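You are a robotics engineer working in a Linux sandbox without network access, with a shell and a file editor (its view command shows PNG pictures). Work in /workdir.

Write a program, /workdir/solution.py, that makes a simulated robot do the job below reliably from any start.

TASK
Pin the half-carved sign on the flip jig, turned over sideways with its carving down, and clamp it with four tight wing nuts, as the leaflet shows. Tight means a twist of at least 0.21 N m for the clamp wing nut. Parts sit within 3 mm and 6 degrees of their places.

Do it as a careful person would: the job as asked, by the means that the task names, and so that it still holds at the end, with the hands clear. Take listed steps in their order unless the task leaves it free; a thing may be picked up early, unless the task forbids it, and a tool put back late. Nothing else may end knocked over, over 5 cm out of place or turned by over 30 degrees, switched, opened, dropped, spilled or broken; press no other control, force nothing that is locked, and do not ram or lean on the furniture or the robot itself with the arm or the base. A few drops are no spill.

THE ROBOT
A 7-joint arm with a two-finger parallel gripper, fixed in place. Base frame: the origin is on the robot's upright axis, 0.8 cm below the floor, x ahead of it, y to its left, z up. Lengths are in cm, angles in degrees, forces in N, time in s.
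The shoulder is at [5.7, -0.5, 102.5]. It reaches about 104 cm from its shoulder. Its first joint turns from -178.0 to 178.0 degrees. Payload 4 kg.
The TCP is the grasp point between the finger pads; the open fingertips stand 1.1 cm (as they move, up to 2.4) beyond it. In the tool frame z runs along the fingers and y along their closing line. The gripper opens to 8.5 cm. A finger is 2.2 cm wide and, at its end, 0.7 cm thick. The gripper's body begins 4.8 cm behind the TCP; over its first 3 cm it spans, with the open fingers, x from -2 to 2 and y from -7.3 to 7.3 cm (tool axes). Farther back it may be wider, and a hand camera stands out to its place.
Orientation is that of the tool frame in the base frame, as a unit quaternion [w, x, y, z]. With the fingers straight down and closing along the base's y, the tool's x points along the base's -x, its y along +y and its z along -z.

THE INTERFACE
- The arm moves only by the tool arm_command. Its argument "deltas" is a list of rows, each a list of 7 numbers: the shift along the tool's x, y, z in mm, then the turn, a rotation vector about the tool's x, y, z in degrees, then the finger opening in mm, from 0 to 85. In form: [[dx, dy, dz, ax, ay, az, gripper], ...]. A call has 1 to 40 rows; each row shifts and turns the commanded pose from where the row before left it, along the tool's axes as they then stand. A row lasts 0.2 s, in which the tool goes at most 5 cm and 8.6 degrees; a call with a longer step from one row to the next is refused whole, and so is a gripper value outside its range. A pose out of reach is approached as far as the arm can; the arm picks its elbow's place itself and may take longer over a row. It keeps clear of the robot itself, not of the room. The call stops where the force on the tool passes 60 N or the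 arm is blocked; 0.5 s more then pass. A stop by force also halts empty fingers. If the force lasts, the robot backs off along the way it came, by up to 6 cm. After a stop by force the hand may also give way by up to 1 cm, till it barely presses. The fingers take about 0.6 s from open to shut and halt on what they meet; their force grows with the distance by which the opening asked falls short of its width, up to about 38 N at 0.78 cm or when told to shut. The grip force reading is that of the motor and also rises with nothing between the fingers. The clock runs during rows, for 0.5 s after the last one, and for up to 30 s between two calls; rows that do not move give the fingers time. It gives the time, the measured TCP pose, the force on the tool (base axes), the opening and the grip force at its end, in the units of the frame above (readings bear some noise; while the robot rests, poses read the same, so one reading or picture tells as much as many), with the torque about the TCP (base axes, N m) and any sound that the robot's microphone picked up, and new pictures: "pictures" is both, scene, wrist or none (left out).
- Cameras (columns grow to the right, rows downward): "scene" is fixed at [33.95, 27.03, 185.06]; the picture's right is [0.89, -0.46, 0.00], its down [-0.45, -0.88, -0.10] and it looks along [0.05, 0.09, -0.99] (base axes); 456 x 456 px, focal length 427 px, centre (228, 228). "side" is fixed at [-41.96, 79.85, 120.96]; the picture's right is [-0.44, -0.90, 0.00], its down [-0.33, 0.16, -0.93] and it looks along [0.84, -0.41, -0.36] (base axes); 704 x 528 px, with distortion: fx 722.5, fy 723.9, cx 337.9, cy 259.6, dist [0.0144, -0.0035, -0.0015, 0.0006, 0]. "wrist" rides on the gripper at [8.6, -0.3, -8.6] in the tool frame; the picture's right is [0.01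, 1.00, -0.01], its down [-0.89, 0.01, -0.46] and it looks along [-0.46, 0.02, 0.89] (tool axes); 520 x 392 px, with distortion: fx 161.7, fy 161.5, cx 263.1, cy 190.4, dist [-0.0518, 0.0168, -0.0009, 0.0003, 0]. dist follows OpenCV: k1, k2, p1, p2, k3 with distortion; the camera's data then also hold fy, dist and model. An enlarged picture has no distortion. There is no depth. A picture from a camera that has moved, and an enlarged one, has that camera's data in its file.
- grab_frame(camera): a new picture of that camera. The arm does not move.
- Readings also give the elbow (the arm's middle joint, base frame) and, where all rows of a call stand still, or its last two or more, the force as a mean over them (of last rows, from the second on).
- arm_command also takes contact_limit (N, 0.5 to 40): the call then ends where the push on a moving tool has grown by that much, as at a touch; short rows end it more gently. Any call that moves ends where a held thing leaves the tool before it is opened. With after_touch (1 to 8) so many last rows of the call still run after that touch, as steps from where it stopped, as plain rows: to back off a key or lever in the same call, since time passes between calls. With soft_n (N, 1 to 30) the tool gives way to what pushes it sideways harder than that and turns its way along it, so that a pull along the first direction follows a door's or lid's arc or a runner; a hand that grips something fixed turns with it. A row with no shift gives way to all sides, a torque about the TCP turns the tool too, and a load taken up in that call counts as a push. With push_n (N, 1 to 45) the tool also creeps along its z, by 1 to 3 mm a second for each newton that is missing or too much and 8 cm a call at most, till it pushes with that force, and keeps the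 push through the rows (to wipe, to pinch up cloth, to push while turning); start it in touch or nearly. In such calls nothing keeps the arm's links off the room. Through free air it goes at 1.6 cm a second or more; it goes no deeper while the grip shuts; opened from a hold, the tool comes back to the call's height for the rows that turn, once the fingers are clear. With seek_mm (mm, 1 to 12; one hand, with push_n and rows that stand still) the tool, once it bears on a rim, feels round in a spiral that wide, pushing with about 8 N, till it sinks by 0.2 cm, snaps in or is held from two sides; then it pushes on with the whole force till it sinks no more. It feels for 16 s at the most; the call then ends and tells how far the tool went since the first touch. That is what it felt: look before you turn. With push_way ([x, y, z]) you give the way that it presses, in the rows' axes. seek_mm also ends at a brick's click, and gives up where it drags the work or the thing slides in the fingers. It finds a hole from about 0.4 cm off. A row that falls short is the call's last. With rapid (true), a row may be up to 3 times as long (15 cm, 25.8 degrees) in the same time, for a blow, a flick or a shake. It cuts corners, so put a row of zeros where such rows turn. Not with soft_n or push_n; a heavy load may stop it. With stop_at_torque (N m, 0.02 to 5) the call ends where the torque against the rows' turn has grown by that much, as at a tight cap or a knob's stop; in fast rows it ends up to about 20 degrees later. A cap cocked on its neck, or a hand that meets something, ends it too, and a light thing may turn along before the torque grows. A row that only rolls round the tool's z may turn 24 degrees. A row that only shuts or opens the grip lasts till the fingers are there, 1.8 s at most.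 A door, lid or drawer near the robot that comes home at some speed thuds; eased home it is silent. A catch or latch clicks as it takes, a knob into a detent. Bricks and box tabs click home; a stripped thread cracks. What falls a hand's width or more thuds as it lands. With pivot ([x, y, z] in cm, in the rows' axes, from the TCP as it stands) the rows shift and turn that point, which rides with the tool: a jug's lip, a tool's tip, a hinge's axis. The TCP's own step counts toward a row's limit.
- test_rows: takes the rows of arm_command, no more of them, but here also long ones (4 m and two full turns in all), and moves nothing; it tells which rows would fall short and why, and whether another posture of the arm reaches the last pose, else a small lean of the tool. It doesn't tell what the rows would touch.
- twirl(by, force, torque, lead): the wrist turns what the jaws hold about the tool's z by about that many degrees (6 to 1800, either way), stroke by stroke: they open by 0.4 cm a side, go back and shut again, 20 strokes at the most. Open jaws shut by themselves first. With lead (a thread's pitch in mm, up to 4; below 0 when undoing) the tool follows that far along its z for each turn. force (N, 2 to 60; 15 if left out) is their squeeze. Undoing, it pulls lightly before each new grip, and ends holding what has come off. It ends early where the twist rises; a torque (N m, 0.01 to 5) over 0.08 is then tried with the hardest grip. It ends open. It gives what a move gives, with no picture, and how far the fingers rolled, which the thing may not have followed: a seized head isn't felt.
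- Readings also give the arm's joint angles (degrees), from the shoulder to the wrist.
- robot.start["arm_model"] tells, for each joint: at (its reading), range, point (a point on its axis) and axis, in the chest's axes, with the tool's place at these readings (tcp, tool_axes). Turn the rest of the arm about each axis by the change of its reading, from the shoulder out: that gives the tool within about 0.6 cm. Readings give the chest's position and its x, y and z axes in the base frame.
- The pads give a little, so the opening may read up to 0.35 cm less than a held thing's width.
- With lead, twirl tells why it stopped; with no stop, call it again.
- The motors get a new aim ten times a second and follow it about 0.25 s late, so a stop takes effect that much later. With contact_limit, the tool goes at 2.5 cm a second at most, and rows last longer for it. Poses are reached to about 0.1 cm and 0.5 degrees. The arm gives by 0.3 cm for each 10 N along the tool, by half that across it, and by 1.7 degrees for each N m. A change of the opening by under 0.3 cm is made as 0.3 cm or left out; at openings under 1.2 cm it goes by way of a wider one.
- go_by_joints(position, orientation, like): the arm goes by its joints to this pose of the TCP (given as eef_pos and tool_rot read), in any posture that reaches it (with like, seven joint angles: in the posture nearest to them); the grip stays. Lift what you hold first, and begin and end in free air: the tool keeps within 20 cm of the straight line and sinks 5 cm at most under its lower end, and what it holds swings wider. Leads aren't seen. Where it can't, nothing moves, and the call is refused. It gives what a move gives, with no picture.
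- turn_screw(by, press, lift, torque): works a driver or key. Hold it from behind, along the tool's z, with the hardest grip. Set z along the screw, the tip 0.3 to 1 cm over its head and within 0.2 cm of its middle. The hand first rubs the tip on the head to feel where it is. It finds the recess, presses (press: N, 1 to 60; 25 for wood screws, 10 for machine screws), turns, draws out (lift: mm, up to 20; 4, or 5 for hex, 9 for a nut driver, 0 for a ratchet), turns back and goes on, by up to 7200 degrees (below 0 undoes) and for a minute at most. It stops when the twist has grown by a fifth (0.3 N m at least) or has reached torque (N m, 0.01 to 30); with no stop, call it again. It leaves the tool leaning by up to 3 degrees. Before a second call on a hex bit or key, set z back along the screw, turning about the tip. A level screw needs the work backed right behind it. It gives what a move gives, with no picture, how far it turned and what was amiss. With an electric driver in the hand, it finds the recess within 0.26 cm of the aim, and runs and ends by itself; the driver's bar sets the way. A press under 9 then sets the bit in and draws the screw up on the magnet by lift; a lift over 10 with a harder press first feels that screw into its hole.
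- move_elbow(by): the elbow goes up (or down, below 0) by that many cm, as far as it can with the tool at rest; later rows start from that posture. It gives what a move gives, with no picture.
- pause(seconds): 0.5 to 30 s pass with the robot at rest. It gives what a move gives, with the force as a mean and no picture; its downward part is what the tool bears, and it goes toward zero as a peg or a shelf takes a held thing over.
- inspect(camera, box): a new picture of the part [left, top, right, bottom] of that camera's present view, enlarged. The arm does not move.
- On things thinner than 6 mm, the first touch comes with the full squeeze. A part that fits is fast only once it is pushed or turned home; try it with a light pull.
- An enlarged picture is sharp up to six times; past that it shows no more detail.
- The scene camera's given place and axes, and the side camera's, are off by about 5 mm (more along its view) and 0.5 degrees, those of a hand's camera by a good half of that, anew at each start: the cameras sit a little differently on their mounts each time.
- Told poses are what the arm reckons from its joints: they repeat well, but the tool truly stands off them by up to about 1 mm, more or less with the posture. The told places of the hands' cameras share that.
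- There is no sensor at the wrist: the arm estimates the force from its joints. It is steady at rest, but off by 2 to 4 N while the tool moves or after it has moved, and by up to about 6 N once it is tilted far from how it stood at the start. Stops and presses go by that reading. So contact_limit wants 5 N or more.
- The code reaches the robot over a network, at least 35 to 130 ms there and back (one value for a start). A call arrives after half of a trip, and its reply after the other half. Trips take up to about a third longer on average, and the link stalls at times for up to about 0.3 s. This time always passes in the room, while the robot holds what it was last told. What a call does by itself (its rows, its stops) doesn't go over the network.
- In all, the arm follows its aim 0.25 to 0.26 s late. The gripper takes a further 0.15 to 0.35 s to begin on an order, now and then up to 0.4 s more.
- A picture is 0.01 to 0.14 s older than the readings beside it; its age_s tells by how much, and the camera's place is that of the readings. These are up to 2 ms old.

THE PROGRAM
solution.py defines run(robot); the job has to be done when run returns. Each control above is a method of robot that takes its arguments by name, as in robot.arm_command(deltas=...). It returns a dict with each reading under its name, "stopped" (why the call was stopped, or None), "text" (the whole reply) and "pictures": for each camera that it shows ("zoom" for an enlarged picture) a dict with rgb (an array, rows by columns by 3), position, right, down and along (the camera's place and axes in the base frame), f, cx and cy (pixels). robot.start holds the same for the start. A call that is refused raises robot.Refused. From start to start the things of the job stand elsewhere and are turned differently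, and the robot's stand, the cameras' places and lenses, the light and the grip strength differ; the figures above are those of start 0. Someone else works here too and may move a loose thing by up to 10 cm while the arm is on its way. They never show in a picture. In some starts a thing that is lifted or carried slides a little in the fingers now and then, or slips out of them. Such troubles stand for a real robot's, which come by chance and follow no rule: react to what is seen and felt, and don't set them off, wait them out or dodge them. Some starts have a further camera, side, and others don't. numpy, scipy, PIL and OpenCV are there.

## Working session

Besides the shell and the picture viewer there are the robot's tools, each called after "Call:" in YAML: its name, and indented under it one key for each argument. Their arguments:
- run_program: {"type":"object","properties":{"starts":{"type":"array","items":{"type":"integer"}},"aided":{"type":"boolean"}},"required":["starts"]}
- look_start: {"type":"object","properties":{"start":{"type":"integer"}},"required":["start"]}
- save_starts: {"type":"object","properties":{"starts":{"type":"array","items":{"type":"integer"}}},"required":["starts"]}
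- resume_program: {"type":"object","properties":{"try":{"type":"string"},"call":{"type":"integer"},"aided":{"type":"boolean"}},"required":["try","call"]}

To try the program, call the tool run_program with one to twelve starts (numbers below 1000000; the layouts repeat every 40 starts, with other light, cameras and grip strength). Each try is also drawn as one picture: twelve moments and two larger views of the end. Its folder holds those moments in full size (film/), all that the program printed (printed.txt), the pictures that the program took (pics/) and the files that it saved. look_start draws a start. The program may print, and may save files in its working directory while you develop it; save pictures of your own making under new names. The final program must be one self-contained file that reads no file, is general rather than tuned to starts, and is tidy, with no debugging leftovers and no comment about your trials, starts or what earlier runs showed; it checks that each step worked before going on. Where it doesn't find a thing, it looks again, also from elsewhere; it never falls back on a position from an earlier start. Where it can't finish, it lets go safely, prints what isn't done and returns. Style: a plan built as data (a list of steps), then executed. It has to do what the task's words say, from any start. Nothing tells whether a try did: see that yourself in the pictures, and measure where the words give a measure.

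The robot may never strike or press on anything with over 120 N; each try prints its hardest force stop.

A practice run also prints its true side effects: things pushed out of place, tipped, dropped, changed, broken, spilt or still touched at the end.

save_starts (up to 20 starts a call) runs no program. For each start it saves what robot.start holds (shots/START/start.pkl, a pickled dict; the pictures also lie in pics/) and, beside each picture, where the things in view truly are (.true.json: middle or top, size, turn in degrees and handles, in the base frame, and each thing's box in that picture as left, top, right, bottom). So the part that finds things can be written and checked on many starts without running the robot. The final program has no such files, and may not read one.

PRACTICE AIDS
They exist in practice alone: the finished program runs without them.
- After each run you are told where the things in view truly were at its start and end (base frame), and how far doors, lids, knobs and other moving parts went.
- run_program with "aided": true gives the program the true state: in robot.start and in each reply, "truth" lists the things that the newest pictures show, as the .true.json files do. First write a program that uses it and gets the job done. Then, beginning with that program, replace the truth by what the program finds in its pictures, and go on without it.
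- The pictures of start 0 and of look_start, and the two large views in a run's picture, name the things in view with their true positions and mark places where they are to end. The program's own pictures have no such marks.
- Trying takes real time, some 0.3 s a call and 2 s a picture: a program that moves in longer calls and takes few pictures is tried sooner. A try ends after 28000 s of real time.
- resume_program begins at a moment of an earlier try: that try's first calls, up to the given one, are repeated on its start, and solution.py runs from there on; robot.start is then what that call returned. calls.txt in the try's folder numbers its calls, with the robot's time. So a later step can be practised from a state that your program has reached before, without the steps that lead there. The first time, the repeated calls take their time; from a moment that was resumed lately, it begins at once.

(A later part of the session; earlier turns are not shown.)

```bash
cd /workdir && ls . src exp tools runs | head -120 && wc -l src/*.py && cat src/00_head.py src/10_geometry.py src/20_models.py
```

```text
.:
build.py
core.py
exp
pics
runs
shots
solution.py
src
start0
tools
view

exp:
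collect.py
devbase.py
lib0.py
t_cap.py
t_mast.py
t_pin.py
t_push.py
t_sign.py
t_small.py
t_spin.py
t_survey.py

runs:
002_start0
004_start0
005_start1
006_start1
007_start0
007_start9
008_start10
008_start16
008_start4
008_start44
008_start47
008_start52
008_start7
008_start9
009_start13
009_start44
009_start50
009_start7
010_start1
010_start7
011_start7
012_start7
013_start7
014_start7
015_start19
016_start4
016_start7
017_start4
018_start4
019_start0
019_start10
019_start19
019_start45
019_start56

src:
00_head.py
10_geometry.py
20_models.py
30_vision.py
40_arm.py
50_bench.py
60_parts.py
65_pins.py
70_sign.py

tools:
ed.py
lab.py
mont.py
pic.py
rec.py
truth.py
tune.py
   22 src/00_head.py
  210 src/10_geometry.py
   92 src/20_models.py
  240 src/30_vision.py
  210 src/40_arm.py
  241 src/50_bench.py
  299 src/60_parts.py
   51 src/65_pins.py
  200 src/70_sign.py
 1565 total
"""Pin a half-carved sign on its flip jig, carving down, and clamp it with four wing nuts.

Every thing of the job has a small solid model. Things are found, and each step is checked, by
fitting the edges of these models to the pictures; the same models keep the hand clear of the
things. Lengths are in cm, angles in degrees, and a pose is a 4 x 4 matrix in the base frame.
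"""
from collections import namedtuple
from copy import copy
from functools import lru_cache
from itertools import islice, product

import cv2
import numpy as np
from scipy.linalg import block_diag
from scipy.spatial import ConvexHull
from scipy.spatial.transform import Rotation


class Trouble(Exception):
    """A step did not come out as it should."""


# ---------------------------------------------------------------- geometry

X, Y, Z = np.eye(3)
norm = np.linalg.norm
inv = np.linalg.inv


def unit(v):
    return v / (norm(v, axis=-1, keepdims=True) + 1e-12)


def wrap(angle, period=360):
    return (angle + period / 2) % period - period / 2


def heading(v):
    return np.degrees(np.arctan2(v[1], v[0]))


def toward(angle):
    return np.array([np.cos(np.radians(angle)), np.sin(np.radians(angle)), 0.0])


def angle_between(a, b):
    return np.degrees(np.arctan2(norm(np.cross(a, b)), a @ b))


def frame(rotation, origin):
    pose = np.eye(4)
    pose[:3, :3], pose[:3, 3] = rotation, origin
    return pose


def shift(v):
    return frame(np.eye(3), v)


def turn(axis, angle, about=(0, 0, 0)):
    rotation = cv2.Rodrigues(unit(np.asarray(axis, float)) * np.radians(angle))[0]
    return frame(rotation, about - rotation @ about)


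def swing(a, b, about=(0, 0, 0)):
    """The shortest turn that takes direction a to direction b."""
    return turn(np.cross(a, b), angle_between(a, b), about)


def turn_vector(a, b):
    """The turn from pose a to pose b in the axes of a, in degrees."""
    return Rotation.from_matrix(a[:3, :3].T @ b[:3, :3]).as_rotvec(degrees=True)


def between(a, b, share):
    """The pose that lies this share of the way from pose a to pose b."""
    spin = turn_vector(a, b)
    return shift(share * (b[:3, 3] - a[:3, 3])) @ a @ turn(spin, share * norm(spin))


def apply(pose, points):
    return np.asarray(points) @ pose[:3, :3].T + pose[:3, 3]


def standing(origin, yaw):
    return shift(origin) @ turn(Z, yaw)


def box(xs, ys, zs):
    return np.array(list(product(xs, ys, zs)), float)


def both(half):
    return -half, half


def arc(radius, centre, start=0, stop=360, steps=24):
    return np.array([centre + radius * toward(a) for a in np.linspace(start, stop, steps + 1)])


def lathe(profile, x=0.0, y=0.0, steps=24):
    """The corners of a round solid with this profile of (radius, height) pairs."""
    return np.vstack([arc(r, (x, y, z), steps=steps)[:-1] for r, z in profile])


def closed(points):
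    return np.vstack([points, points[:1]])


def spaced(a, b, step):
    """Evenly spaced points on the line from a to b."""
    count = max(1, round(norm(b - a) / step))
    return a + np.outer((np.arange(count) + 0.5) / count, b - a)


class Shape:
    """Convex solids, and lines drawn on their faces as (points, face normal)."""

    def __init__(self, solids, lines=(), step=0.3):
        hulls = [ConvexHull(solid) for solid in solids]
        self.solids = [hull.points[hull.vertices] for hull in hulls]
        self.planes = [np.unique(hull.equations.round(6), axis=0) for hull in hulls]
        self.corners = np.vstack(self.solids)
        self.middle = (self.corners.min(0) + self.corners.max(0)) / 2
        self.radius = norm(self.corners - self.middle, axis=1).max()
        rows = []
        for k, hull in enumerate(hulls):
            normals = hull.equations[:, :3]
            own = np.vstack([
                self.edge(*hull.points[np.intersect1d(hull.simplices[i], hull.simplices[j])],
                          normals[i], normals[j], step)
                for i, near in enumerate(hull.neighbors) for j in near
                if i < j and normals[i] @ normals[j] < 0.9999])
            rows.append(own[self.distance(own[:, :3], skip=k) > 0.005])
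        for points, normal in lines:
            rows += [self.edge(a, b, normal, normal, step) for a, b in zip(points, points[1:])]
        self.points, self.tangents, self.left, self.right, share = np.split(np.vstack(rows), [3, 6, 9, 12], 1)
        self.share = share[:, 0]
        self.sharp = np.abs(np.sum(self.left * self.right, axis=1) - 0.85) > 0.1499

    @staticmethod
    def edge(a, b, left, right, step):
        """Samples of an edge: point, tangent, the normals on its two sides, share of the length."""
        points = spaced(a, b, step)
        rest = np.r_[unit(b - a), left, right, np.sqrt(norm(b - a) / len(points) / step)]
        return np.hstack([points, np.tile(rest, (len(points), 1))])

    def distance(self, points, skip=None):
        nearest = np.full(len(points), np.inf)
        for k, planes in enumerate(self.planes):
            if k != skip:
                nearest = np.minimum(nearest, (points @ planes[:, :3].T + planes[:, 3]).max(axis=1))
        return nearest

    def hides(self, points, eye):
        """Which of the points lie behind a solid, as seen from the eye."""
        hidden = np.zeros(len(points), bool)
        for planes in self.planes:
            outside = points @ planes[:, :3].T + planes[:, 3] + 0.01
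            rate = planes[:, :3] @ eye + planes[:, 3] + 0.01 - outside + 1e-12
            crossing = -outside / rate
            enter = np.where(rate < 0, crossing, 0).max(axis=1, initial=0)
            hidden |= enter < np.where(rate > 0, crossing, 1).min(axis=1, initial=1)
        return hidden

    def seen_from(self, eye):
        """The numbers of the edge samples that show from the eye."""
        sight = eye - self.points
        left, right = np.sum(sight * self.left, axis=1) > 0, np.sum(sight * self.right, axis=1) > 0
        facing = np.flatnonzero((left ^ right) | (left & self.sharp))
        return facing[~self.hides(self.points[facing], eye)]


class Thing:
    """A shape at a pose and a scale, with a score of how well the pictures bear that out."""

    def __init__(self, shape, pose, scale=1.0):
        self.shape, self.pose, self.scale, self.score = shape, pose, scale, 0.0

    def at(self, pose):
        return Thing(self.shape, pose, self.scale)

    @property
    def origin(self):
        return self.pose[:3, 3]

    @property
    def middle(self):
        return self.to_base(self.shape.middle)

    @property
    def corners(self):
        return self.to_base(self.shape.corners)

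    @property
    def radius(self):
        return self.shape.radius * self.scale

    @property
    def tilt(self):
        return angle_between(self.pose[:3, 2], Z)

    def to_base(self, points):
        return apply(self.pose, np.asarray(points) * self.scale)

    def to_own(self, points):
        return (points - self.origin) @ self.pose[:3, :3] / self.scale

    def place(self, point):
        """The pose with this thing's axes at one of its points."""
        return frame(self.pose[:3, :3], self.to_base(point))

    def distance(self, points):
        return self.shape.distance(self.to_own(points)) * self.scale

    def hides(self, points, eye):
        hidden = np.zeros(len(points), bool)
        near = norm(np.cross(unit(points - eye), self.middle - eye), axis=1) < self.radius
        if near.any():
            hidden[near] = self.shape.hides(self.to_own(points[near]), self.to_own(eye))
        return hidden

    def seen_from(self, eye, screens=()):
        chosen = self.shape.seen_from(self.to_own(eye))
        for screen in screens:
            chosen = chosen[~screen.hides(self.to_base(self.shape.points[chosen]), eye)]
        return chosen

    def edges(self, chosen):
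        return self.to_base(self.shape.points[chosen]), self.shape.tangents[chosen] @ self.pose[:3, :3].T


# ---------------------------------------------------------------- models, at scale 1

JIG_HEIGHT, RISER_HEIGHT, RISER_HALF_WIDTH = 5.66, 3.66, 5.6
STUD_HEIGHT = 2.73
STUDS = [(3.8, 10.0), (-3.8, -10.0), (-3.8, 10.0), (3.8, -10.0)]
HOLES = [(0.0, 6.6), (0.0, -6.6)]
ARROWS = np.array([(x, -10.2, -RISER_HEIGHT) for x in (-8.2, -7.75, 7.75, 8.2)])
SIGN_HALF = np.array([8.0, 7.5, 0.6])
PIN_LENGTH, PIN_DEPTH = 4.0, 1.4
CLAMP_HALF_WIDTH, CLAMP_HALF_LENGTH, CLAMP_STEP, CLAMP_HEIGHT = 1.475, 3.29, 1.24, 1.95
NUT_WING, NUT_HEIGHT = 1.44, 1.28
PITCH = 0.125
BOARD_HEIGHT = 1.7
BOARD_HOLES, BOARD_HOLE_DEPTH = [(4.5, -10.5), (-4.5, -10.5)], 1.2
PAD_HALF_WIDTH = 1.1

JIG = Shape(
    [box(both(10), both(14), (-JIG_HEIGHT, -RISER_HEIGHT)), box(both(RISER_HALF_WIDTH), both(13.6), (-RISER_HEIGHT, 0))]
    + [lathe([(0.385, 0), (0.385, STUD_HEIGHT - 0.08), (0.315, STUD_HEIGHT)], x, y, 12) for x, y in STUDS],
    [(arc(0.3, (x, y, 0)), Z) for x, y in HOLES], step=0.5)

SIGN = Shape(
    [box(*map(both, SIGN_HALF))],
    [(arc(0.3, (x, y, side * 0.6), steps=16), side * Z) for x, y in HOLES for side in (1, -1)]
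    + [(closed(np.vstack([arc(5.62, (0, -0.1, 0.6), 45, 135, 12), box([-6.8], (3.87, -5.45), [0.6]),
                          box([6.8], (-5.45, 3.87), [0.6])])), Z)], step=0.3)

PIN = Shape([lathe([(0.225, 0), (0.295, 0.2), (0.295, PIN_LENGTH - 0.2), (0.225, PIN_LENGTH)], steps=16)], step=0.1)

CLAMP = Shape(
    [box(both(CLAMP_HALF_WIDTH), both(CLAMP_HALF_LENGTH), (CLAMP_STEP, CLAMP_HEIGHT)),
     box(both(CLAMP_HALF_WIDTH), (-2.79, 2.46), (0, CLAMP_STEP))],
    [(closed(np.vstack([arc(0.44, (0, 1.69, z), 0, 180, 8), arc(0.44, (0, -1.69, z), 180, 360, 8)])), normal)
     for z, normal in ((CLAMP_HEIGHT, Z), (0, -Z))], step=0.17)

NUT = Shape(
    [lathe([(1.395, 0), (1.395, 0.16), (0.74, 0.4)]), lathe([(0.72, 0.35), (0.57, 1.15)], steps=20)]
    + [[(side * x, y, z) for y in both(0.19) for x, z in
        ((0.5, 0.3), (1.3, 0.15), (NUT_WING, 0.85), (NUT_WING, 1.1), (1.21, 1.25), (0.88, NUT_HEIGHT), (0.5, 1.0))]
       for side in (1, -1)],
    [(arc(0.39, (0, 0, 1.15), steps=16), Z), (arc(0.39, (0, 0, 0), steps=16), -Z)], step=0.14)

BOARD = Shape([box(both(10), both(13.5), (-BOARD_HEIGHT, 0))], step=0.6)

LEAFLET = Shape([[(x, y + back, z) for x in both(21) for y, z in ((0, 0.2), (15.4, 26.5)) for back in (0, 0.1)]], step=1.0)


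def stand_shape(height):
    """The room that the battens under the sign and their board may take up."""
    return Shape([lathe([(12, 0), (12, 1.8)], steps=12), lathe([(6.5, 0), (6.5, height)], steps=12)], step=2.0)


def fingertip(opening):
    """How far the fingertips stand beyond the TCP."""
    return np.sqrt(5.75 ** 2 - (opening / 2 - 0.55) ** 2) - 3.3


def finger_solids(opening):
    """The pad, its backing and the links of each finger, in the tool frame."""
    inner, tip = opening / 2, fingertip(opening)
    knuckle, back = 6.1 + 0.135 * opening, -6.3 - 0.27 * opening
    outline = [(inner, tip - 3.8), (inner + 2.1, tip - 4.3), (inner + 2.5 + 0.06 * opening, tip - 4.8),
               (knuckle, back + 0.3), (knuckle, back - 0.4), (4.2, -9), (0, -9), (0, -4.8)]
    finger = [box(both(PAD_HALF_WIDTH), (inner, inner + 0.7), (tip - 3.75, tip)),
              box(both(0.75), (inner + 0.7, inner + 1.3), (tip - 4.2, tip - 0.55)),
              np.array([(x, y, z) for y, z in outline for x in both(1.45 if y > inner + 2 else 1.95)])]
    return [solid * (1, side, 1) for solid in finger for side in (1, -1)]


@lru_cache(maxsize=None)
def hand_shape(opening):
    """The gripper with its cameras and the wrist."""
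    body = [lathe([(4.0, -9.3), (4.0, -25)], steps=10), lathe([(4.0, -25), (5.6, -29), (5.6, -35)], steps=8),
            box((-4.8, 11.8), both(2.2), (-12.8, -7.8)), box((3, 8.4), both(4.7), (-18, -14))]
    return Shape(finger_solids(opening) + body, step=1.5)


@lru_cache(maxsize=None)
def fingers_shape(opening):
    return Shape(finger_solids(opening), step=1.5)


def pads_shape(opening):
    """The two finger pads in detail, as a mark for the hand camera."""
    tip, inner = fingertip(opening), opening / 2
    corner = arc(0.55, (PAD_HALF_WIDTH - 0.55, tip - 0.55, 0), 0, 90, 5)[:, :2]
    outline = [(side * x, z) for x, z in (*corner, (PAD_HALF_WIDTH, tip - 3.75)) for side in (1, -1)]
    return Shape([[(x, side * y, z) for x, z in outline for y in (inner, inner + 0.65)] for side in (1, -1)],
                 [(box([PAD_HALF_WIDTH], [side * (inner + 0.15)], (tip - 3.75, tip - 0.55)), X) for side in (1, -1)],
                 step=0.15)
```

```bash
cd /workdir && cat src/30_vision.py
```

```text
# ---------------------------------------------------------------- pictures and model fitting

class Camera:
    """A camera, with the correction of its told pose and the doubt about that pose."""

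    def __init__(self, name, picture, doubt):
        self.name, self.lens, self.doubt, self.fix = name, picture, doubt, np.eye(4)

    def window(self, pose, points):
        """The box round these points in the camera's whole picture, shaped like that picture."""
        lens = self.lens
        size = np.array(lens["rgb"].shape[1::-1], float)
        seen = apply(inv(pose @ self.fix), points)
        flat = np.clip(seen[:, :2] / np.maximum(seen[:, 2:], 1), -2, 2)
        square = np.sum(flat ** 2, axis=1, keepdims=True)
        k1, k2 = lens.get("dist", (0, 0))[:2]
        pixels = np.clip(lens["f"] * flat * (1 + k1 * square + k2 * square ** 2) + (lens["cx"], lens["cy"]), 0, size)
        half = size * np.clip((np.ptp(pixels, axis=0) / size).max(), 1 / 6, 0.98) / 2
        middle = np.clip((pixels.min(0) + pixels.max(0)) / 2, half, size - half)
        return [round(float(v)) for v in (*(middle - half), *(middle + half))]


def told_pose(picture):
    axes = np.column_stack([picture["right"], picture["down"], picture["along"]])
    return frame(Rotation.from_matrix(axes).as_matrix(), picture["position"])


def sample(image, pixels):
    pixels = pixels.astype(np.float32)
    return cv2.remap(image, pixels[..., 0], pixels[..., 1], cv2.INTER_LINEAR, borderMode=cv2.BORDER_REPLICATE)


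def edge_strength(slope):
    """How surely a slope of log colour per pixel is an edge, from 0 to 1."""
    return np.clip((slope - 0.008) / 0.03, 0, 1) * (0.7 + 0.3 * np.minimum(slope / 0.2, 1))


class View:
    """A picture without distortion; screens are things that may hide others in it."""

    def __init__(self, camera, picture, screens=()):
        self.camera, self.told, self.screens = camera, told_pose(picture), list(screens)
        self.focal, self.centre = picture["f"], np.array([picture["cx"], picture["cy"]]) - 0.5
        self.tone = cv2.GaussianBlur(np.log(picture["rgb"].astype(np.float32) + 25), (0, 0), 0.8)
        self.size = np.array(self.tone.shape[1::-1])
        light = np.exp(self.tone[::3])
        self.grain = np.median(norm(light[:, 2:] - light[:, :-2], axis=2)) / 2

    @property
    def pose(self):
        return self.told @ self.camera.fix

    @property
    def eye(self):
        return self.pose[:3, 3]

    def project(self, points):
        seen = apply(inv(self.pose), points)
        return self.focal * seen[..., :2] / np.maximum(seen[..., 2:], 0.5) + self.centre

    def shows(self, points):
        pixels = self.project(points)
        return np.all((pixels > 3) & (pixels < self.size - 4), axis=-1)

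    def colours(self, points):
        return sample(self.tone, self.project(points)[None])[0]

    def at_height(self, points, height):
        """Where the lines of sight through these points pass that height."""
        return self.eye + (points - self.eye) * (height - self.eye[2]) / (points[..., 2:] - self.eye[2])

    def visible(self, thing, screened=True):
        chosen = thing.seen_from(self.eye, self.screens if screened else ())
        return chosen[self.shows(thing.edges(chosen)[0])]

    def find_edges(self, points, tangents, reach):
        """For each model edge point: its normal in the picture, and the offset along that normal
        and the strength of the likeliest picture edge within about reach cm of it."""
        pixels = self.project(points)
        along = unit(self.project(points + 0.01 * tangents) - pixels)
        normals = along[:, ::-1] * (1, -1)
        spread = max(1.2, reach * self.focal / np.median(norm(points - self.eye, axis=1)))
        steps = np.arange(-int(2 * spread) - 3, int(2 * spread) + 4)
        line = pixels[:, None] + steps[:, None] * normals[:, None]
        strips = [sample(self.tone, line + aside * along[:, None]) for aside in (-1.5, 0, 1.5)]
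        light = np.exp(sum(strips) / 3)
        rise = norm(light[:, 2:] - light[:, :-2], axis=2) / 2
        slope = (rise - self.grain) / light[:, 1:-1].mean(axis=2) - norm(strips[2] - strips[0], axis=2)[:, 1:-1] / 3
        before, here, after = rise[:, :-2], rise[:, 1:-1], rise[:, 2:]
        strength = edge_strength(slope[:, 1:-1]) * ((here >= before) & (here > after))
        offset = steps[2:-2] + np.clip((after - before) / (2 * (2 * here - before - after) + 1e-6), -0.5, 0.5)
        best = np.arange(len(points)), np.argmax(strength * np.exp(-0.5 * (offset / spread) ** 2), axis=1)
        return normals, offset[best], strength[best], spread

    def support(self, thing, reach=0.04, only=None):
        """The length of the thing's edges that the picture confirms, and the length that should show."""
        share = thing.shape.share * (1 if only is None else only)
        chosen, least = self.visible(thing), share[self.visible(thing, screened=False)].sum() / 2
        if len(chosen) == 0:
            return 0.0, least
        _, offset, strength, spread = self.find_edges(*thing.edges(chosen), reach)
        return share[chosen] @ (strength * np.exp(-0.5 * (offset / spread) ** 2)), max(share[chosen].sum(), least)


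def slack(across=0.0, up=0.0, tilt=0.0, yaw=0.0, size=0.0, axes=np.eye(4)):
    """How far a fit may take a pose: shifts along and turns about these axes, and a change of scale."""
    room = np.diag([*np.broadcast_to(across, 2), up, *np.radians([*np.broadcast_to(tilt, 2), yaw]), size])
    return block_diag(axes[:3, :3], axes[:3, :3], 1) @ room


def nudge(step):
    return frame(cv2.Rodrigues(step[3:6])[0], step[:3])


def adjust(sightings, loose, reach):
    """Fit model edges to pictures. Sightings are (thing, view) pairs; loose gives the slack of
    each thing or camera that may change; reach is how far off the edges may be at first."""
    column = {item: 7 * k for k, item in enumerate(loose)}
    room = block_diag(*loose.values())
    total = np.zeros(len(room))
    for count, width in enumerate([*np.geomspace(reach, 0.03, 7), 0.02, 0.02]):
        if count % 3 == 0:
            visible = [view.visible(thing) for thing, view in sightings]
        matrix, vector = np.eye(len(room)), -total
        for (thing, view), chosen in zip(sightings, visible):
            if len(chosen) < 4:
                continue
            points, tangents = thing.edges(chosen)
            normals, offset, strength, spread = view.find_edges(points, tangents, width)
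            seen = apply(inv(view.pose), points)
            pull = np.column_stack([normals, -np.sum(normals * seen[:, :2], axis=1) / seen[:, 2]])
            pull *= view.focal / seen[:, 2:]
            rows = np.zeros((len(points), len(room)))
            if thing in column:
                push, lever = pull @ view.pose[:3, :3].T, points - thing.origin
                rows[:, column[thing]:][:, :7] = np.column_stack([push, np.cross(lever, push), np.sum(lever * push, 1)])
            if view.camera in column:
                rows[:, column[view.camera]:][:, :6] = -np.column_stack([pull, np.cross(seen, pull)])
            rows = rows @ room
            weight = strength / (1 + (1.5 * offset / spread) ** 2) ** 2 * min(1.0, 150 / len(points))
            matrix = matrix + rows.T @ (rows * weight[:, None])
            vector = vector + rows.T @ (weight * offset)
        change = np.linalg.solve(matrix, vector)
        total = total + change
        for item, k in column.items():
            step = (room @ change)[k:k + 7]
            if isinstance(item, Camera):
                item.fix = item.fix @ nudge(step)
            else:
                item.pose = shift(item.origin) @ nudge(step) @ shift(-item.origin) @ item.pose
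                item.scale *= 1 + step[6]


def rate(thing, views, only=None):
    """The share of the thing's visible edges, or of only some of them, that the views confirm."""
    found, expected = np.sum([view.support(thing, only=only) for view in views], axis=0)
    return found / (expected + 3)


def fit(thing, views, room, reach):
    """A copy of the thing, fitted to the views and rated."""
    fitted = thing.at(thing.pose)
    adjust([(fitted, view) for view in views], {fitted: room}, reach)
    fitted.score = rate(fitted, views)
    return fitted


def best_of(things):
    return max(things, key=lambda thing: thing.score)


def fit_around(thing, views, room, span):
    """Like fit, for a thing that may be up to span from its place."""
    offsets = [0 * Z] + [0.65 * span * toward(angle) for angle in range(0, 360, 60)]
    return best_of(fit(thing.at(shift(offset) @ thing.pose), views, room, 0.45 * span) for offset in offsets)


class Chart:
    """A view redrawn on a level plane, for searching it for a thing's outline."""

    DIRECTIONS = 12

    def __init__(self, view, middle, half, cell):
        self.view, self.middle, self.cell, self.count = view, middle, cell, int(half / cell)
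        steps = np.arange(-self.count, self.count + 1) * cell
        self.points = middle + steps[None, :, None] * X + steps[:, None, None] * Y
        blur = 0.35 * cell * view.focal / norm(middle - view.eye)
        self.tone = sample(cv2.GaussianBlur(view.tone, (0, 0), blur), view.project(self.points))
        self.shown = view.shows(self.points)
        gx, gy = (cv2.Sobel(self.tone, -1, *order, scale=1 / 8) for order in ((1, 0), (0, 1)))
        across = [norm(gx * way[1] - gy * way[0], axis=2).astype(np.float32)
                  for way in map(toward, np.arange(self.DIRECTIONS) * 180 / self.DIRECTIONS)]
        self.layers = []
        for k, slope in enumerate(across):
            clean = edge_strength((slope - 2.5 * across[k - self.DIRECTIONS // 2]) / 2) * self.shown
            self.layers.append(cv2.GaussianBlur(clean, (0, 0), 0.7))

    def flatten(self, points):
        """Chart cells (column, row) at which these points show."""
        return (self.view.at_height(points, self.middle[2]) - self.middle)[:, :2] / self.cell + self.count

    def clear_of(self, things):
        """The cells that show something other than these things."""
        clear = self.shown.astype(np.uint8)
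        for thing in things:
            outline = cv2.convexHull(self.flatten(thing.corners).round().astype(np.int32))
            cv2.polylines(cv2.fillConvexPoly(clear, outline, 0), [outline], True, 0, 2)
        return clear.astype(bool)

    def peaks(self, values, blur, apart, floor=0.0):
        """The places where the values peak, highest first."""
        values = cv2.GaussianBlur(values.astype(np.float32), (0, 0), blur / self.cell)
        while values.max() > floor:
            u, v = cv2.minMaxLoc(values)[3]
            cv2.circle(values, (u, v), round(apart / self.cell), 0, -1)
            yield self.points[v, u]

    def slide(self, thing, span):
        """A copy of the thing, slid level by up to span to where its outline matches best."""
        chosen = thing.seen_from(self.view.eye)
        lengths = np.cumsum(thing.shape.share[chosen] ** 2)
        points, tangents = thing.edges(chosen[np.searchsorted(lengths, np.linspace(0, lengths[-1], 110)[:-1])])
        cells = self.flatten(points)
        layers = np.round(heading((self.flatten(points + 0.01 * tangents) - cells).T) * self.DIRECTIONS / 180)
        reach = int(span / self.cell)
        total = np.zeros((2 * reach + 1,) * 2, np.float32)
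        for (u, v), k in zip(np.round(cells).astype(int), layers.astype(int) % self.DIRECTIONS):
            if reach <= min(u, v) and max(u, v) <= 2 * self.count - reach:
                total += self.layers[k][v - reach:v + reach + 1, u - reach:u + reach + 1]
        _, peak, _, (u, v) = cv2.minMaxLoc(total)
        height = (self.view.eye[2] - points[:, 2].mean()) / (self.view.eye[2] - self.middle[2])
        found = thing.at(shift(np.array([u - reach, v - reach, 0]) * self.cell * height) @ thing.pose)
        found.score = peak / len(cells)
        return found

    def search(self, guesses, span, keep):
        """The best matches among the guesses, each slid to its best place."""
        return sorted((self.slide(guess, span) for guess in guesses), key=lambda thing: -thing.score)[:keep]
```

```bash
cd /workdir && cat src/40_arm.py src/50_bench.py
```

```text
# ---------------------------------------------------------------- the arm

class Arm:
    """Moves the tool and takes pictures.

    Pose, joints and opening are the latest readings; aim is where the motors are taken to pull the tool.
    """

    def __init__(self, robot):
        self.robot = robot
        self.read(robot.start)
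        self.aim, self.asked_opening = self.pose, min(self.opening, 8.5)
        model = robot.start["arm_model"]
        points, axes = np.array([*model["point"], model["tcp"]]), np.array(model["axis"])
        self.shoulder = robot.start["chest position"] + np.array([*points[0, :2], points[1, 2]])
        self.foot = self.shoulder[2] - 28.5
        self.upper, self.fore, self.hand = (abs((points[k + 1] - points[k - 1]) @ axes[k]) for k in (2, 4, 6))
        self.limits = np.array(model["range"])
        self.stretch = self.upper + self.fore - 0.6
        pictures = robot.start["pictures"]
        self.scene = Camera("scene", pictures["scene"], slack(0.6, 1.2, 0.6, 0.6))
        self.wrist = Camera("wrist", pictures["wrist"], slack(0.4, 0.6, 0.4, 0.4))
        self.mount = inv(self.pose) @ told_pose(pictures["wrist"])

    def read(self, reply):
        w, x, y, z = reply["tool_rot"]
        self.pose = frame(Rotation.from_quat([x, y, z, w]).as_matrix(), reply["eef_pos"])
        self.joints, self.opening = np.array(reply["joint angles"]), reply["width"]
        self.force, self.torque = np.array(reply.get("mean force", reply["ft_force"])), np.array(reply["ft_torque"])
        return reply["stopped"]

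    def look(self, camera, points, margin=0.0, screens=()):
        """An enlarged picture of the space round these points."""
        on_hand = camera is self.wrist
        pose = self.pose @ self.mount if on_hand else told_pose(camera.lens)
        points = np.reshape(points, (-1, 1, 3)) + box(both(margin), both(margin), [0]) @ pose[:3, :3].T
        reply = self.robot.inspect(camera=camera.name, box=camera.window(pose, points.reshape(-1, 3)))
        hand = Thing((fingers_shape if on_hand else hand_shape)(round(self.opening, 1)), self.pose)
        return View(camera, reply["pictures"]["zoom"], [hand, *screens])

    def to_wrist(self, pose):
        """The line from the shoulder to the wrist with the tool at this pose."""
        return pose[:3, 3] - self.hand * pose[:3, 2] - self.shoulder

    def posture(self, pose):
        """Joint angles that reach the pose with the elbow high, and how awkward they are; or None."""
        line = self.to_wrist(pose)
        length = norm(line)
        if length > self.stretch + 0.01 or norm(line[:2]) < 20:
            return None
        side = unit(np.cross(Z, line))
        along = (self.upper ** 2 - self.fore ** 2 + length ** 2) / (2 * length)
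        out = np.sqrt(self.upper ** 2 - along ** 2) * np.cross(unit(line), side)
        for swivel in (0, 20, -20, 40, -40):
            elbow = along * unit(line) + apply(turn(line, swivel), out)
            upper, fore = unit(elbow), unit(line - elbow)
            hinge = unit(np.cross(upper, fore))
            first = min(self.ball_angles(np.column_stack([np.cross(hinge, upper), hinge, upper])),
                        key=lambda q: abs(q[2]))
            forearm = np.column_stack([np.cross(hinge, fore), hinge, fore])
            last = self.ball_angles(forearm.T @ pose[:3, :3] * (-1, -1, 1))[0]
            joints = np.array([*first, angle_between(upper, fore), *last]) * (1, 1, -1, 1, -1, 1, -1)
            room = np.minimum(joints - self.limits[:, 0], self.limits[:, 1] - joints).min()
            if room > 6 and joints[5] > 12:
                cramped = max(0, 20 - room) + max(0, 25 - joints[5])
                return joints, abs(swivel) / 20 + cramped / 10 + (joints[6] / 130) ** 2
        return None

    @staticmethod
    def ball_angles(r):
        """Both sets of turns about z, y and z that make up a rotation."""
        a, b, c = heading(r[:2, 2]), angle_between(r[:, 2], Z), heading((-r[2, 0], r[2, 1]))
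        return [(a, b, c), (wrap(a + 180), -b, wrap(c + 180))]

    def leaned(self, pose, about, spare=0.0):
        """The pose, leaned about a point as little as brings it within reach."""
        axis = np.cross(about - self.shoulder, Z)
        for angle in np.arange(0, 60, 0.5):
            leaned = turn(axis, angle, about) @ pose
            if norm(self.to_wrist(leaned)) <= self.stretch - spare:
                break
        return leaned

    def drawn_in(self, pose):
        """The pose, shifted level toward the robot if it is out of reach."""
        line = self.to_wrist(pose)
        excess = norm(line[:2]) - np.sqrt(self.stretch ** 2 - line[2] ** 2)
        return shift(-max(excess, 0) * unit(line * (1, 1, 0))) @ pose

    def raised(self, pose, height):
        return self.drawn_in(shift(Z * max(0, height - pose[2, 3])) @ pose)

    def command(self, rows, **options):
        """Run rows of six numbers, or of seven with the opening in cm; tell why they stopped."""
        for first in range(0, len(rows), 40):
            deltas = []
            for row in rows[first:first + 40]:
                self.asked_opening = row[6] if len(row) > 6 else self.asked_opening
                self.aim = self.aim @ shift(row[:3]) @ turn(row[3:6], norm(row[3:6]))
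                deltas.append((np.array([*row[:6], self.asked_opening]) * (10, 10, 10, 1, 1, 1, 10)).tolist())
            stopped = self.read(self.robot.arm_command(deltas=deltas, **options))
            self.aim = between(self.aim, self.pose, 0.35 if self.is_at(self.aim) and not stopped else 1)
            if stopped:
                return stopped
        return None

    def step(self, goal, stride=3.0, turning=7.0, **options):
        """Go straight toward a pose, by at most stride cm and turning degrees a row."""
        way, spin = goal[:3, 3] - self.aim[:3, 3], turn_vector(self.aim, goal)
        count = int(max(norm(way) / stride, norm(spin) / turning)) + 1
        return self.command([[*(way @ (self.aim @ turn(spin, norm(spin) * k / count))[:3, :3] / count), *(spin / count)]
                             for k in range(count)], **options)

    def miss(self, goal):
        return norm(goal[:3, 3] - self.pose[:3, 3])

    def is_at(self, goal):
        return self.miss(goal) < 0.25 and norm(turn_vector(self.pose, goal)) < 1.2

    def move(self, goal, stride=3.0, turning=7.0):
        """Go straight to a pose through free air."""
        for _ in range(3):
            stopped = self.step(goal, stride, turning)
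            if stopped:
                raise Trouble(f"the arm was stopped ({stopped})")
            if self.is_at(goal):
                return
        raise Trouble("the arm fell short of a pose")

    def settle(self, goal, marks):
        """Creep to a pose until these points of the tool frame are closely where that pose puts them."""
        for tolerance in np.linspace(0.05, 0.1, 10):
            self.step(goal, 0.5, 3.0)
            if norm((apply(goal, marks) - apply(self.pose, marks)) * (1, 1, 0.5), axis=1).max() < tolerance:
                return

    def feel(self, goal, limit=7, stride=0.4):
        """Go straight to a pose, but stop at a touch; tell whether there was one."""
        return bool(self.step(goal, stride, 2.0, contact_limit=limit))

    def press(self, force, **options):
        """Push along the tool with this force, giving way to what pushes it aside."""
        aside = (self.force @ self.pose[:3, :3])[:2]
        give = 0.02 * max(0, norm(aside) - 2) * unit(aside)
        self.command([[*give, 0, 0, 0, 0]] + [[0] * 6] * 7, push_n=force, **options)

    def press_down_to(self, height):
        """Push ever harder until the tool has sunk to a height, then ease off; tell how far it falls short."""
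        for force in (10, 20, 30, 38, 45, 45):
            self.press(force)
            if self.pose[2, 3] < height:
                break
        if force > 10:
            self.press(force / 2)
            self.press(6)
        return self.pose[2, 3] - height

    def grip(self, opening, rows=1):
        """Bring the fingers to an opening, over so many rows."""
        openings = np.linspace(self.opening, opening, rows + 1)[1:].clip(0, 8.5)
        self.command([[0] * 6 + [width] for width in openings] + [[0] * 6])

    def rise(self, height):
        if self.pose[2, 3] < height - 0.5:
            self.step(self.raised(self.aim, height))

    def can_slide_to(self, goal, most_roll=120):
        """Whether a straight move gets to a pose in its good posture."""
        found = self.posture(goal)
        if found is None:
            return False
        change = np.abs(found[0] - self.joints)
        sweep = abs(wrap(heading(self.to_wrist(goal)) - heading(self.to_wrist(self.pose))))
        return self.joints[5] > 10 and sweep < 60 and change[2] < 55 and change[4] < 80 and change[6] < most_roll

    def swing_to(self, goal, splits=2):
        """Go to a pose in free air, in a good posture."""
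        found = self.posture(goal)
        if found is None or self.can_slide_to(goal, 90):
            return self.move(goal)
        if self.can_slide_to(goal, 360):
            self.step(self.aim @ turn(Z, (self.joints[6] - found[0][6]) / 2), turning=8.5)
            return self.move(goal)
        x, y, z, w = map(float, Rotation.from_matrix(goal[:3, :3]).as_quat())
        self.rise(goal[2, 3] + 5)
        try:
            self.read(self.robot.go_by_joints(position=self.raised(goal, goal[2, 3] + 5)[:3, 3].tolist(),
                                              orientation=[w, x, y, z], like=found[0].tolist()))
            self.aim = self.pose
        except self.robot.Refused:
            if splits:
                sweep = wrap(heading(self.to_wrist(goal)) - heading(self.to_wrist(self.pose)))
                halfway = turn(Z, sweep / 2, self.shoulder) @ between(self.pose, turn(Z, -sweep, self.shoulder) @ goal, 0.5)
                self.swing_to(self.drawn_in(halfway), splits - 1)
                self.swing_to(goal, splits - 1)
        self.move(goal)

    def travel(self, goal, height):
        """Go to a pose by way of a safe height."""
        self.rise(height)
        self.swing_to(self.raised(goal, height))
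        if not self.is_at(goal):
            self.move(goal)


def hand_down(origin, camera_side):
    """The tool pose with the fingers straight down and the hand camera toward this heading."""
    return standing(origin, camera_side) @ turn(X, 180)


# ---------------------------------------------------------------- finding things

SURE = {JIG: 0.6, BOARD: 0.55, SIGN: 0.6, LEAFLET: 0.45, CLAMP: 0.6, NUT: 0.45, PIN: 0.45}

COUNT = {PIN: len(HOLES), CLAMP: len(STUDS), NUT: len(STUDS)}

USUAL_LIES = {
    CLAMP: [turn(Z, yaw) for yaw in range(0, 360, 8)],
    NUT: [turn(Z, yaw) for yaw in range(0, 180, 15)],
    PIN: [turn(Z, yaw) @ turn(X, 90) for yaw in range(0, 180, 6)]}
ODD_LIES = {
    CLAMP: [turn(Z, yaw) @ turn(X, pitch) @ turn(Y, roll) for yaw in range(0, 360, 8) for pitch, roll in
            ((0, 90), (0, -90), (0, 180), (22, 0), (-22, 0), (0, 40), (0, -40), (0, 135), (0, -135))],
    NUT: [turn(Z, yaw) @ turn(X, tilt) @ turn(Z, spin) for spin in range(0, 180, 30)
          for tilt in (30, 60, 85, 120, 152, 180) for yaw in range(0, 360 if tilt < 180 else 30, 15)],
    PIN: []}


class Bench:
    """What is known of the things on the bench.

    Loose parts lie about, fitted ones are on the jig, and the held one has its pose in the tool frame.
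    """

    def __init__(self, arm):
        self.arm = arm
        self.level, self.scale = arm.foot, None
        self.jig = self.board = self.leaflet = self.sign = self.stand = self.rest = self.held = None
        self.loose, self.fitted = [], {}

    @property
    def safe_height(self):
        return self.level + 16.5

    def things(self, but=None):
        known = [self.jig, self.board, self.leaflet, self.stand, self.sign, *self.loose, *self.fitted.values()]
        return [thing for thing in known if thing and thing is not but]

    def move_jig(self, seen):
        """Take the jig, with all that is on it, to stand where it was seen."""
        change = standing([*seen.origin[:2], self.jig.origin[2]], heading(seen.pose[:3, 0])) @ inv(self.jig.pose)
        for thing in (self.jig, *self.fitted.values()):
            thing.pose = change @ thing.pose

    def lay_sign(self, sign):
        """Take the sign to lie on its battens."""
        height = sign.origin[2] - SIGN_HALF[2] * self.scale - self.level
        self.sign, self.rest = sign, sign.origin
        self.stand = Thing(stand_shape(height), shift([*sign.origin[:2], self.level]))

    def carriers(self):
        return [thing for thing in self.things() if thing.shape in (JIG, BOARD, SIGN)]

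    def ground(self, spot):
        """The height of what a part would lie on at this spot."""
        column = np.array([(*spot[:2], self.level + z) for z in np.arange(0, 8, 0.04)])
        return max(column[carrier.distance(column) < 0.02, 2].max(initial=self.level) for carrier in self.carriers())

    def settled(self, part, view):
        """The part, shifted along the line of sight to each height at which it could be lying."""
        grounds = {self.ground(part.middle + 3 * toward(angle)) for angle in range(0, 360, 90)} | {self.level}
        for ground in grounds:
            middle = view.at_height(part.middle, ground + part.middle[2] - part.corners[:, 2].min())
            if any(self.ground(middle + 0.4 * toward(angle)) == ground for angle in range(0, 360, 90)):
                yield part.at(shift(middle - part.middle) @ part.pose)

    def clearance(self, body, but=None, enough=2.0):
        """The distance of a body from the bench top and the things on it."""
        points = body.to_base(np.vstack([body.shape.points, body.shape.corners]))
        least = min(enough, points[:, 2].min() - self.level)
        for thing in self.things(but):
            near = points[norm(points - thing.middle, axis=1) < thing.radius + enough + 2]
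            if len(near) and least > -0.5:
                corners = thing.corners
                least = min(least, thing.distance(near).min(), body.distance(corners[::len(corners) // 30 + 1]).min())
        return least

    def charts(self):
        """Charts of the bench: by the scene camera with the arm aside, then by the hand camera."""
        arm = self.arm
        for camera, azimuth, radius in ((arm.scene, -55, 31), (arm.wrist, 10, 52), (arm.wrist, 40, 50),
                                        (arm.wrist, 70, 52)):
            place = np.array([*(arm.shoulder + radius * toward(azimuth))[:2], self.level + 28])
            arm.travel(hand_down(place, azimuth), place[2] - 2)
            view = arm.look(camera, place - 28 * Z, 500)
            middle = view.at_height(view.eye + view.pose[:3, 2], self.level)
            yield Chart(view, middle, 80 if camera is arm.scene else 45, 0.4)

    def search(self, name, finder, *arguments):
        for chart in self.charts():
            found = finder(chart, *arguments)
            if found:
                return found
        raise Trouble(f"{name} is not to be seen")

    def find_wooden(self, chart, shape, heights, known, attitudes=(np.eye(4),)):
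        """A wooden thing, wherever the chart shows warm colours apart from the known things."""
        view, clear = chart.view, chart.clear_of(known)
        scales, size = ([self.scale], 0.0) if self.scale else ([0.94, 1.0, 1.06], 0.03)
        warmth = np.maximum(chart.tone[..., 0] - chart.tone[..., 2] + 0.5, 0) * clear
        guesses = [Thing(shape, standing(view.at_height(spot, self.level + height), yaw) @ attitude, scale)
                   for spot in islice(chart.peaks(warmth, 4, 12), 5) for yaw in range(0, 180, 5)
                   for height, scale, attitude in product(heights, scales, attitudes)]
        room = slack(1, 0.3 if shape is SIGN else 0, 0, 3, size)
        found = [fit(guess, [view], room, 0.6) for guess in chart.search(guesses, 8, 10)
                 if all(norm((guess.origin - other.middle)[:2]) > 12 for other in known)]
        if not found:
            return None
        rough = best_of(found)
        close = self.arm.look(view.camera, rough.corners, 2)
        best = best_of(fit_around(rough.at(rough.pose @ turn(Z, yaw) @ attitude), [close], room, 1)
                       for yaw in (0, 90, 180, 270) for attitude in attitudes)
        if shape is JIG:
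            best = max((best, best.at(best.pose @ turn(Z, 180))), key=lambda jig: redness(close, jig.to_base(ARROWS)))
        return best if rate(best, [close]) > SURE[shape] else None

    def find_leaflet(self, chart):
        """The leaflet on its easel, by its busy print and its outline."""
        green = chart.tone[..., 1]
        print_work = np.abs(green - cv2.GaussianBlur(green, (0, 0), 2)) * chart.clear_of([self.jig])
        spots = [chart.view.at_height(spot, self.level + LEAFLET.middle[2])
                 for spot in islice(chart.peaks(print_work, 8, 20), 3)]
        guesses = [Thing(LEAFLET, standing(spot, heading(spot) - 90 + yaw) @ shift(-LEAFLET.middle))
                   for spot in spots for yaw in range(-45, 46, 3)]
        best = best_of(fit(guess, [chart.view], slack(1, 1, 0, 3), 0.6) for guess in chart.search(guesses, 14, 6))
        return best if best.score > SURE[LEAFLET] else None

    def calibrate(self):
        """Measure the jig's size and height and the true poses of both cameras, all against each other."""
        arm, wrist, jig = self.arm, self.arm.wrist, self.jig
        from_above = arm.look(arm.scene, jig.corners, 2)
        azimuth = heading(jig.origin - arm.shoulder)
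        arm.grip(5.0)
        sightings = []
        for roll, out, aside, up in ((0, -2, 0, 17), (-80, 2, 3, 10), (0, 3, 0, 9), (80, -7, -3, 10)):
            place = jig.origin + out * toward(azimuth) + aside * toward(azimuth + 90) + up * Z
            arm.travel(arm.drawn_in(hand_down(place, azimuth + roll)), place[2])
            view = arm.look(wrist, jig.to_base(box(both(7), both(12), (0, 3))), 1)
            if not sightings:
                jig = fit_around(jig, [view], slack(1, 2, 0, 2), 2)
            sightings.append((jig, view))
            if roll == 0:
                pads = Thing(pads_shape(arm.asked_opening + 0.025), arm.pose)
                of_pads = arm.look(wrist, pads.corners, 0.7)
                of_pads.screens = []

        def try_fix(offset):
            wrist.fix = shift(offset)
            adjust([(pads, of_pads)], {wrist: wrist.doubt}, 0.25)
            return rate(pads, [of_pads]), wrist.fix

        wrist.fix = max(map(try_fix, product((-0.45, 0, 0.45), repeat=3)), key=lambda result: result[0])[1]
        views = [view for _, view in sightings]
        room = slack(1, 1, 0.1, 2, 0.03)
        jig = fit_around(jig, views, room, 1)
        for reach in (0.4, 0.2):
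            adjust([(jig, view) for view in views] + [(pads, of_pads)], {jig: room, wrist: wrist.doubt}, reach)
        if min(rate(jig, [view]) for view in views) < SURE[JIG]:
            raise Trouble("the hand camera's pictures of the jig don't agree")
        self.jig, self.scale = jig.at(swing(jig.pose[:3, 2], Z, jig.origin) @ jig.pose), jig.scale
        self.level = jig.origin[2] - JIG_HEIGHT * jig.scale
        seen = fit_around(self.jig, [from_above], slack(2, 2, 0.3, 2), 3)
        arm.scene.fix = inv(from_above.told) @ self.jig.pose @ inv(seen.pose) @ from_above.pose

    def recognise(self, views, spot, shapes, span):
        """The small part that shows at a spot, however it lies."""
        first = views[0]
        chart = Chart(first, spot, span + 6, 0.1)
        sight = spot + np.outer(np.linspace(-4, 4, 25), unit(first.eye - spot))
        room = slack(0.5, 0.5 if len(views) > 1 else 0.03, 8, 10)
        found = []
        for lies, keep in ((USUAL_LIES, 4), (ODD_LIES, 14)):
            for shape in shapes:
                guesses = [Thing(shape, shift(spot) @ attitude @ shift(-shape.middle), self.scale)
                           for attitude in lies[shape]]
                found += [fit(part, views, room, 0.25) for guess in chart.search(guesses, span, keep)
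                          if guess.distance(sight).min() < 0.6 for part in self.settled(guess, first)]
            found = [part for part in found if part.score > SURE[part.shape]]
            if any(map(plain, found)):
                break
        return best_of(found) if found else None

    def find_bright_parts(self, chart):
        """The clamps and nuts that aren't known yet, by the spots that are brighter than the bench top."""
        known = [thing for thing in self.things() if thing.shape in (CLAMP, NUT)]
        bright, way = chart.tone.min(axis=2), chart.points - self.arm.shoulder
        within = (np.abs(norm(way[..., :2], axis=2) - 64) < 34) & (way[..., 1] > -0.45 * way[..., 0])
        bare = within & chart.clear_of(self.things())
        bare &= np.abs(bright - np.median(bright[bare & (norm(chart.points - self.board.origin, axis=2) < 25)])) < 0.3
        total, weight = (cv2.GaussianBlur(layer.astype(np.float32), (0, 0), 15) for layer in (bright * bare, bare))
        excess = np.clip(bright - (total + 1e-4) / (weight + 1e-5), 0, 0.5)
        parts = []
        for spot in islice(chart.peaks(excess * (within & chart.clear_of([self.leaflet, *known])), 0.8, 2, 0.03), 40):
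            spot = chart.view.at_height(spot, self.ground(spot) + 1)
            certain = [part.shape for part in known] + [part.shape for part in parts if plain(part)]
            missing = [shape for shape in (CLAMP, NUT) if certain.count(shape) < COUNT[shape]]
            if missing and all(part.distance(spot[None])[0] > 0.7 for part in parts):
                part = self.recognise([self.arm.look(chart.view.camera, spot, 6.5, self.things())], spot, missing, 3)
                if part and all(norm((part.middle - other.middle)[:2]) > 1.5 for other in known + parts):
                    parts.append(part)
        return parts

    def find_standing_pins(self, chart):
        """The pins that stand in the holes of the clamp board."""
        pins = []
        for (x, y), end in product(BOARD_HOLES, (1, -1)):
            pin = Thing(PIN, self.board.place((x, end * y, -BOARD_HOLE_DEPTH)), self.scale)
            view = self.arm.look(chart.view.camera, pin.middle, 3, self.things())
            pins.append(fit_around(pin, [view], slack(0.5, 0, 1), 0.6))
        return [pin for pin in pins if pin.score > SURE[PIN]]

    def find_loose(self, chart, wanted):
        """Take stock of the loose parts anew; give those of the wanted shape."""
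        if chart.view.camera is self.arm.scene:
            self.loose = []
        found = self.find_bright_parts(chart) + (self.find_standing_pins(chart) if wanted is PIN else [])
        for part in sorted(found, key=lambda part: -part.score):
            if sum(thing.shape is part.shape for thing in self.things()) < COUNT[part.shape]:
                self.loose.append(part)
        return [part for part in self.loose if part.shape is wanted]


def plain(thing):
    """Whether a thing shows so well that no other reading of the pictures need be tried."""
    return thing.score > SURE[thing.shape] + 0.15


def redness(view, points):
    colours = view.colours(points)
    return (colours[:, 0] - 2 * colours[:, 1] + colours[:, 2]).max()


def survey(bench):
    """Find the jig, measure the cameras on it, and find the boards beside it."""
    bench.jig = bench.search("the jig", bench.find_wooden, JIG, [JIG_HEIGHT], [])
    bench.calibrate()
    bench.board = bench.search("the clamp board", bench.find_wooden, BOARD, [BOARD_HEIGHT * bench.scale], [bench.jig])
    bench.leaflet = bench.search("the leaflet", bench.find_leaflet)
    bench.lay_sign(bench.search("the sign", bench.find_wooden, SIGN, [6.3], [bench.jig, bench.board, bench.leaflet]))
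```

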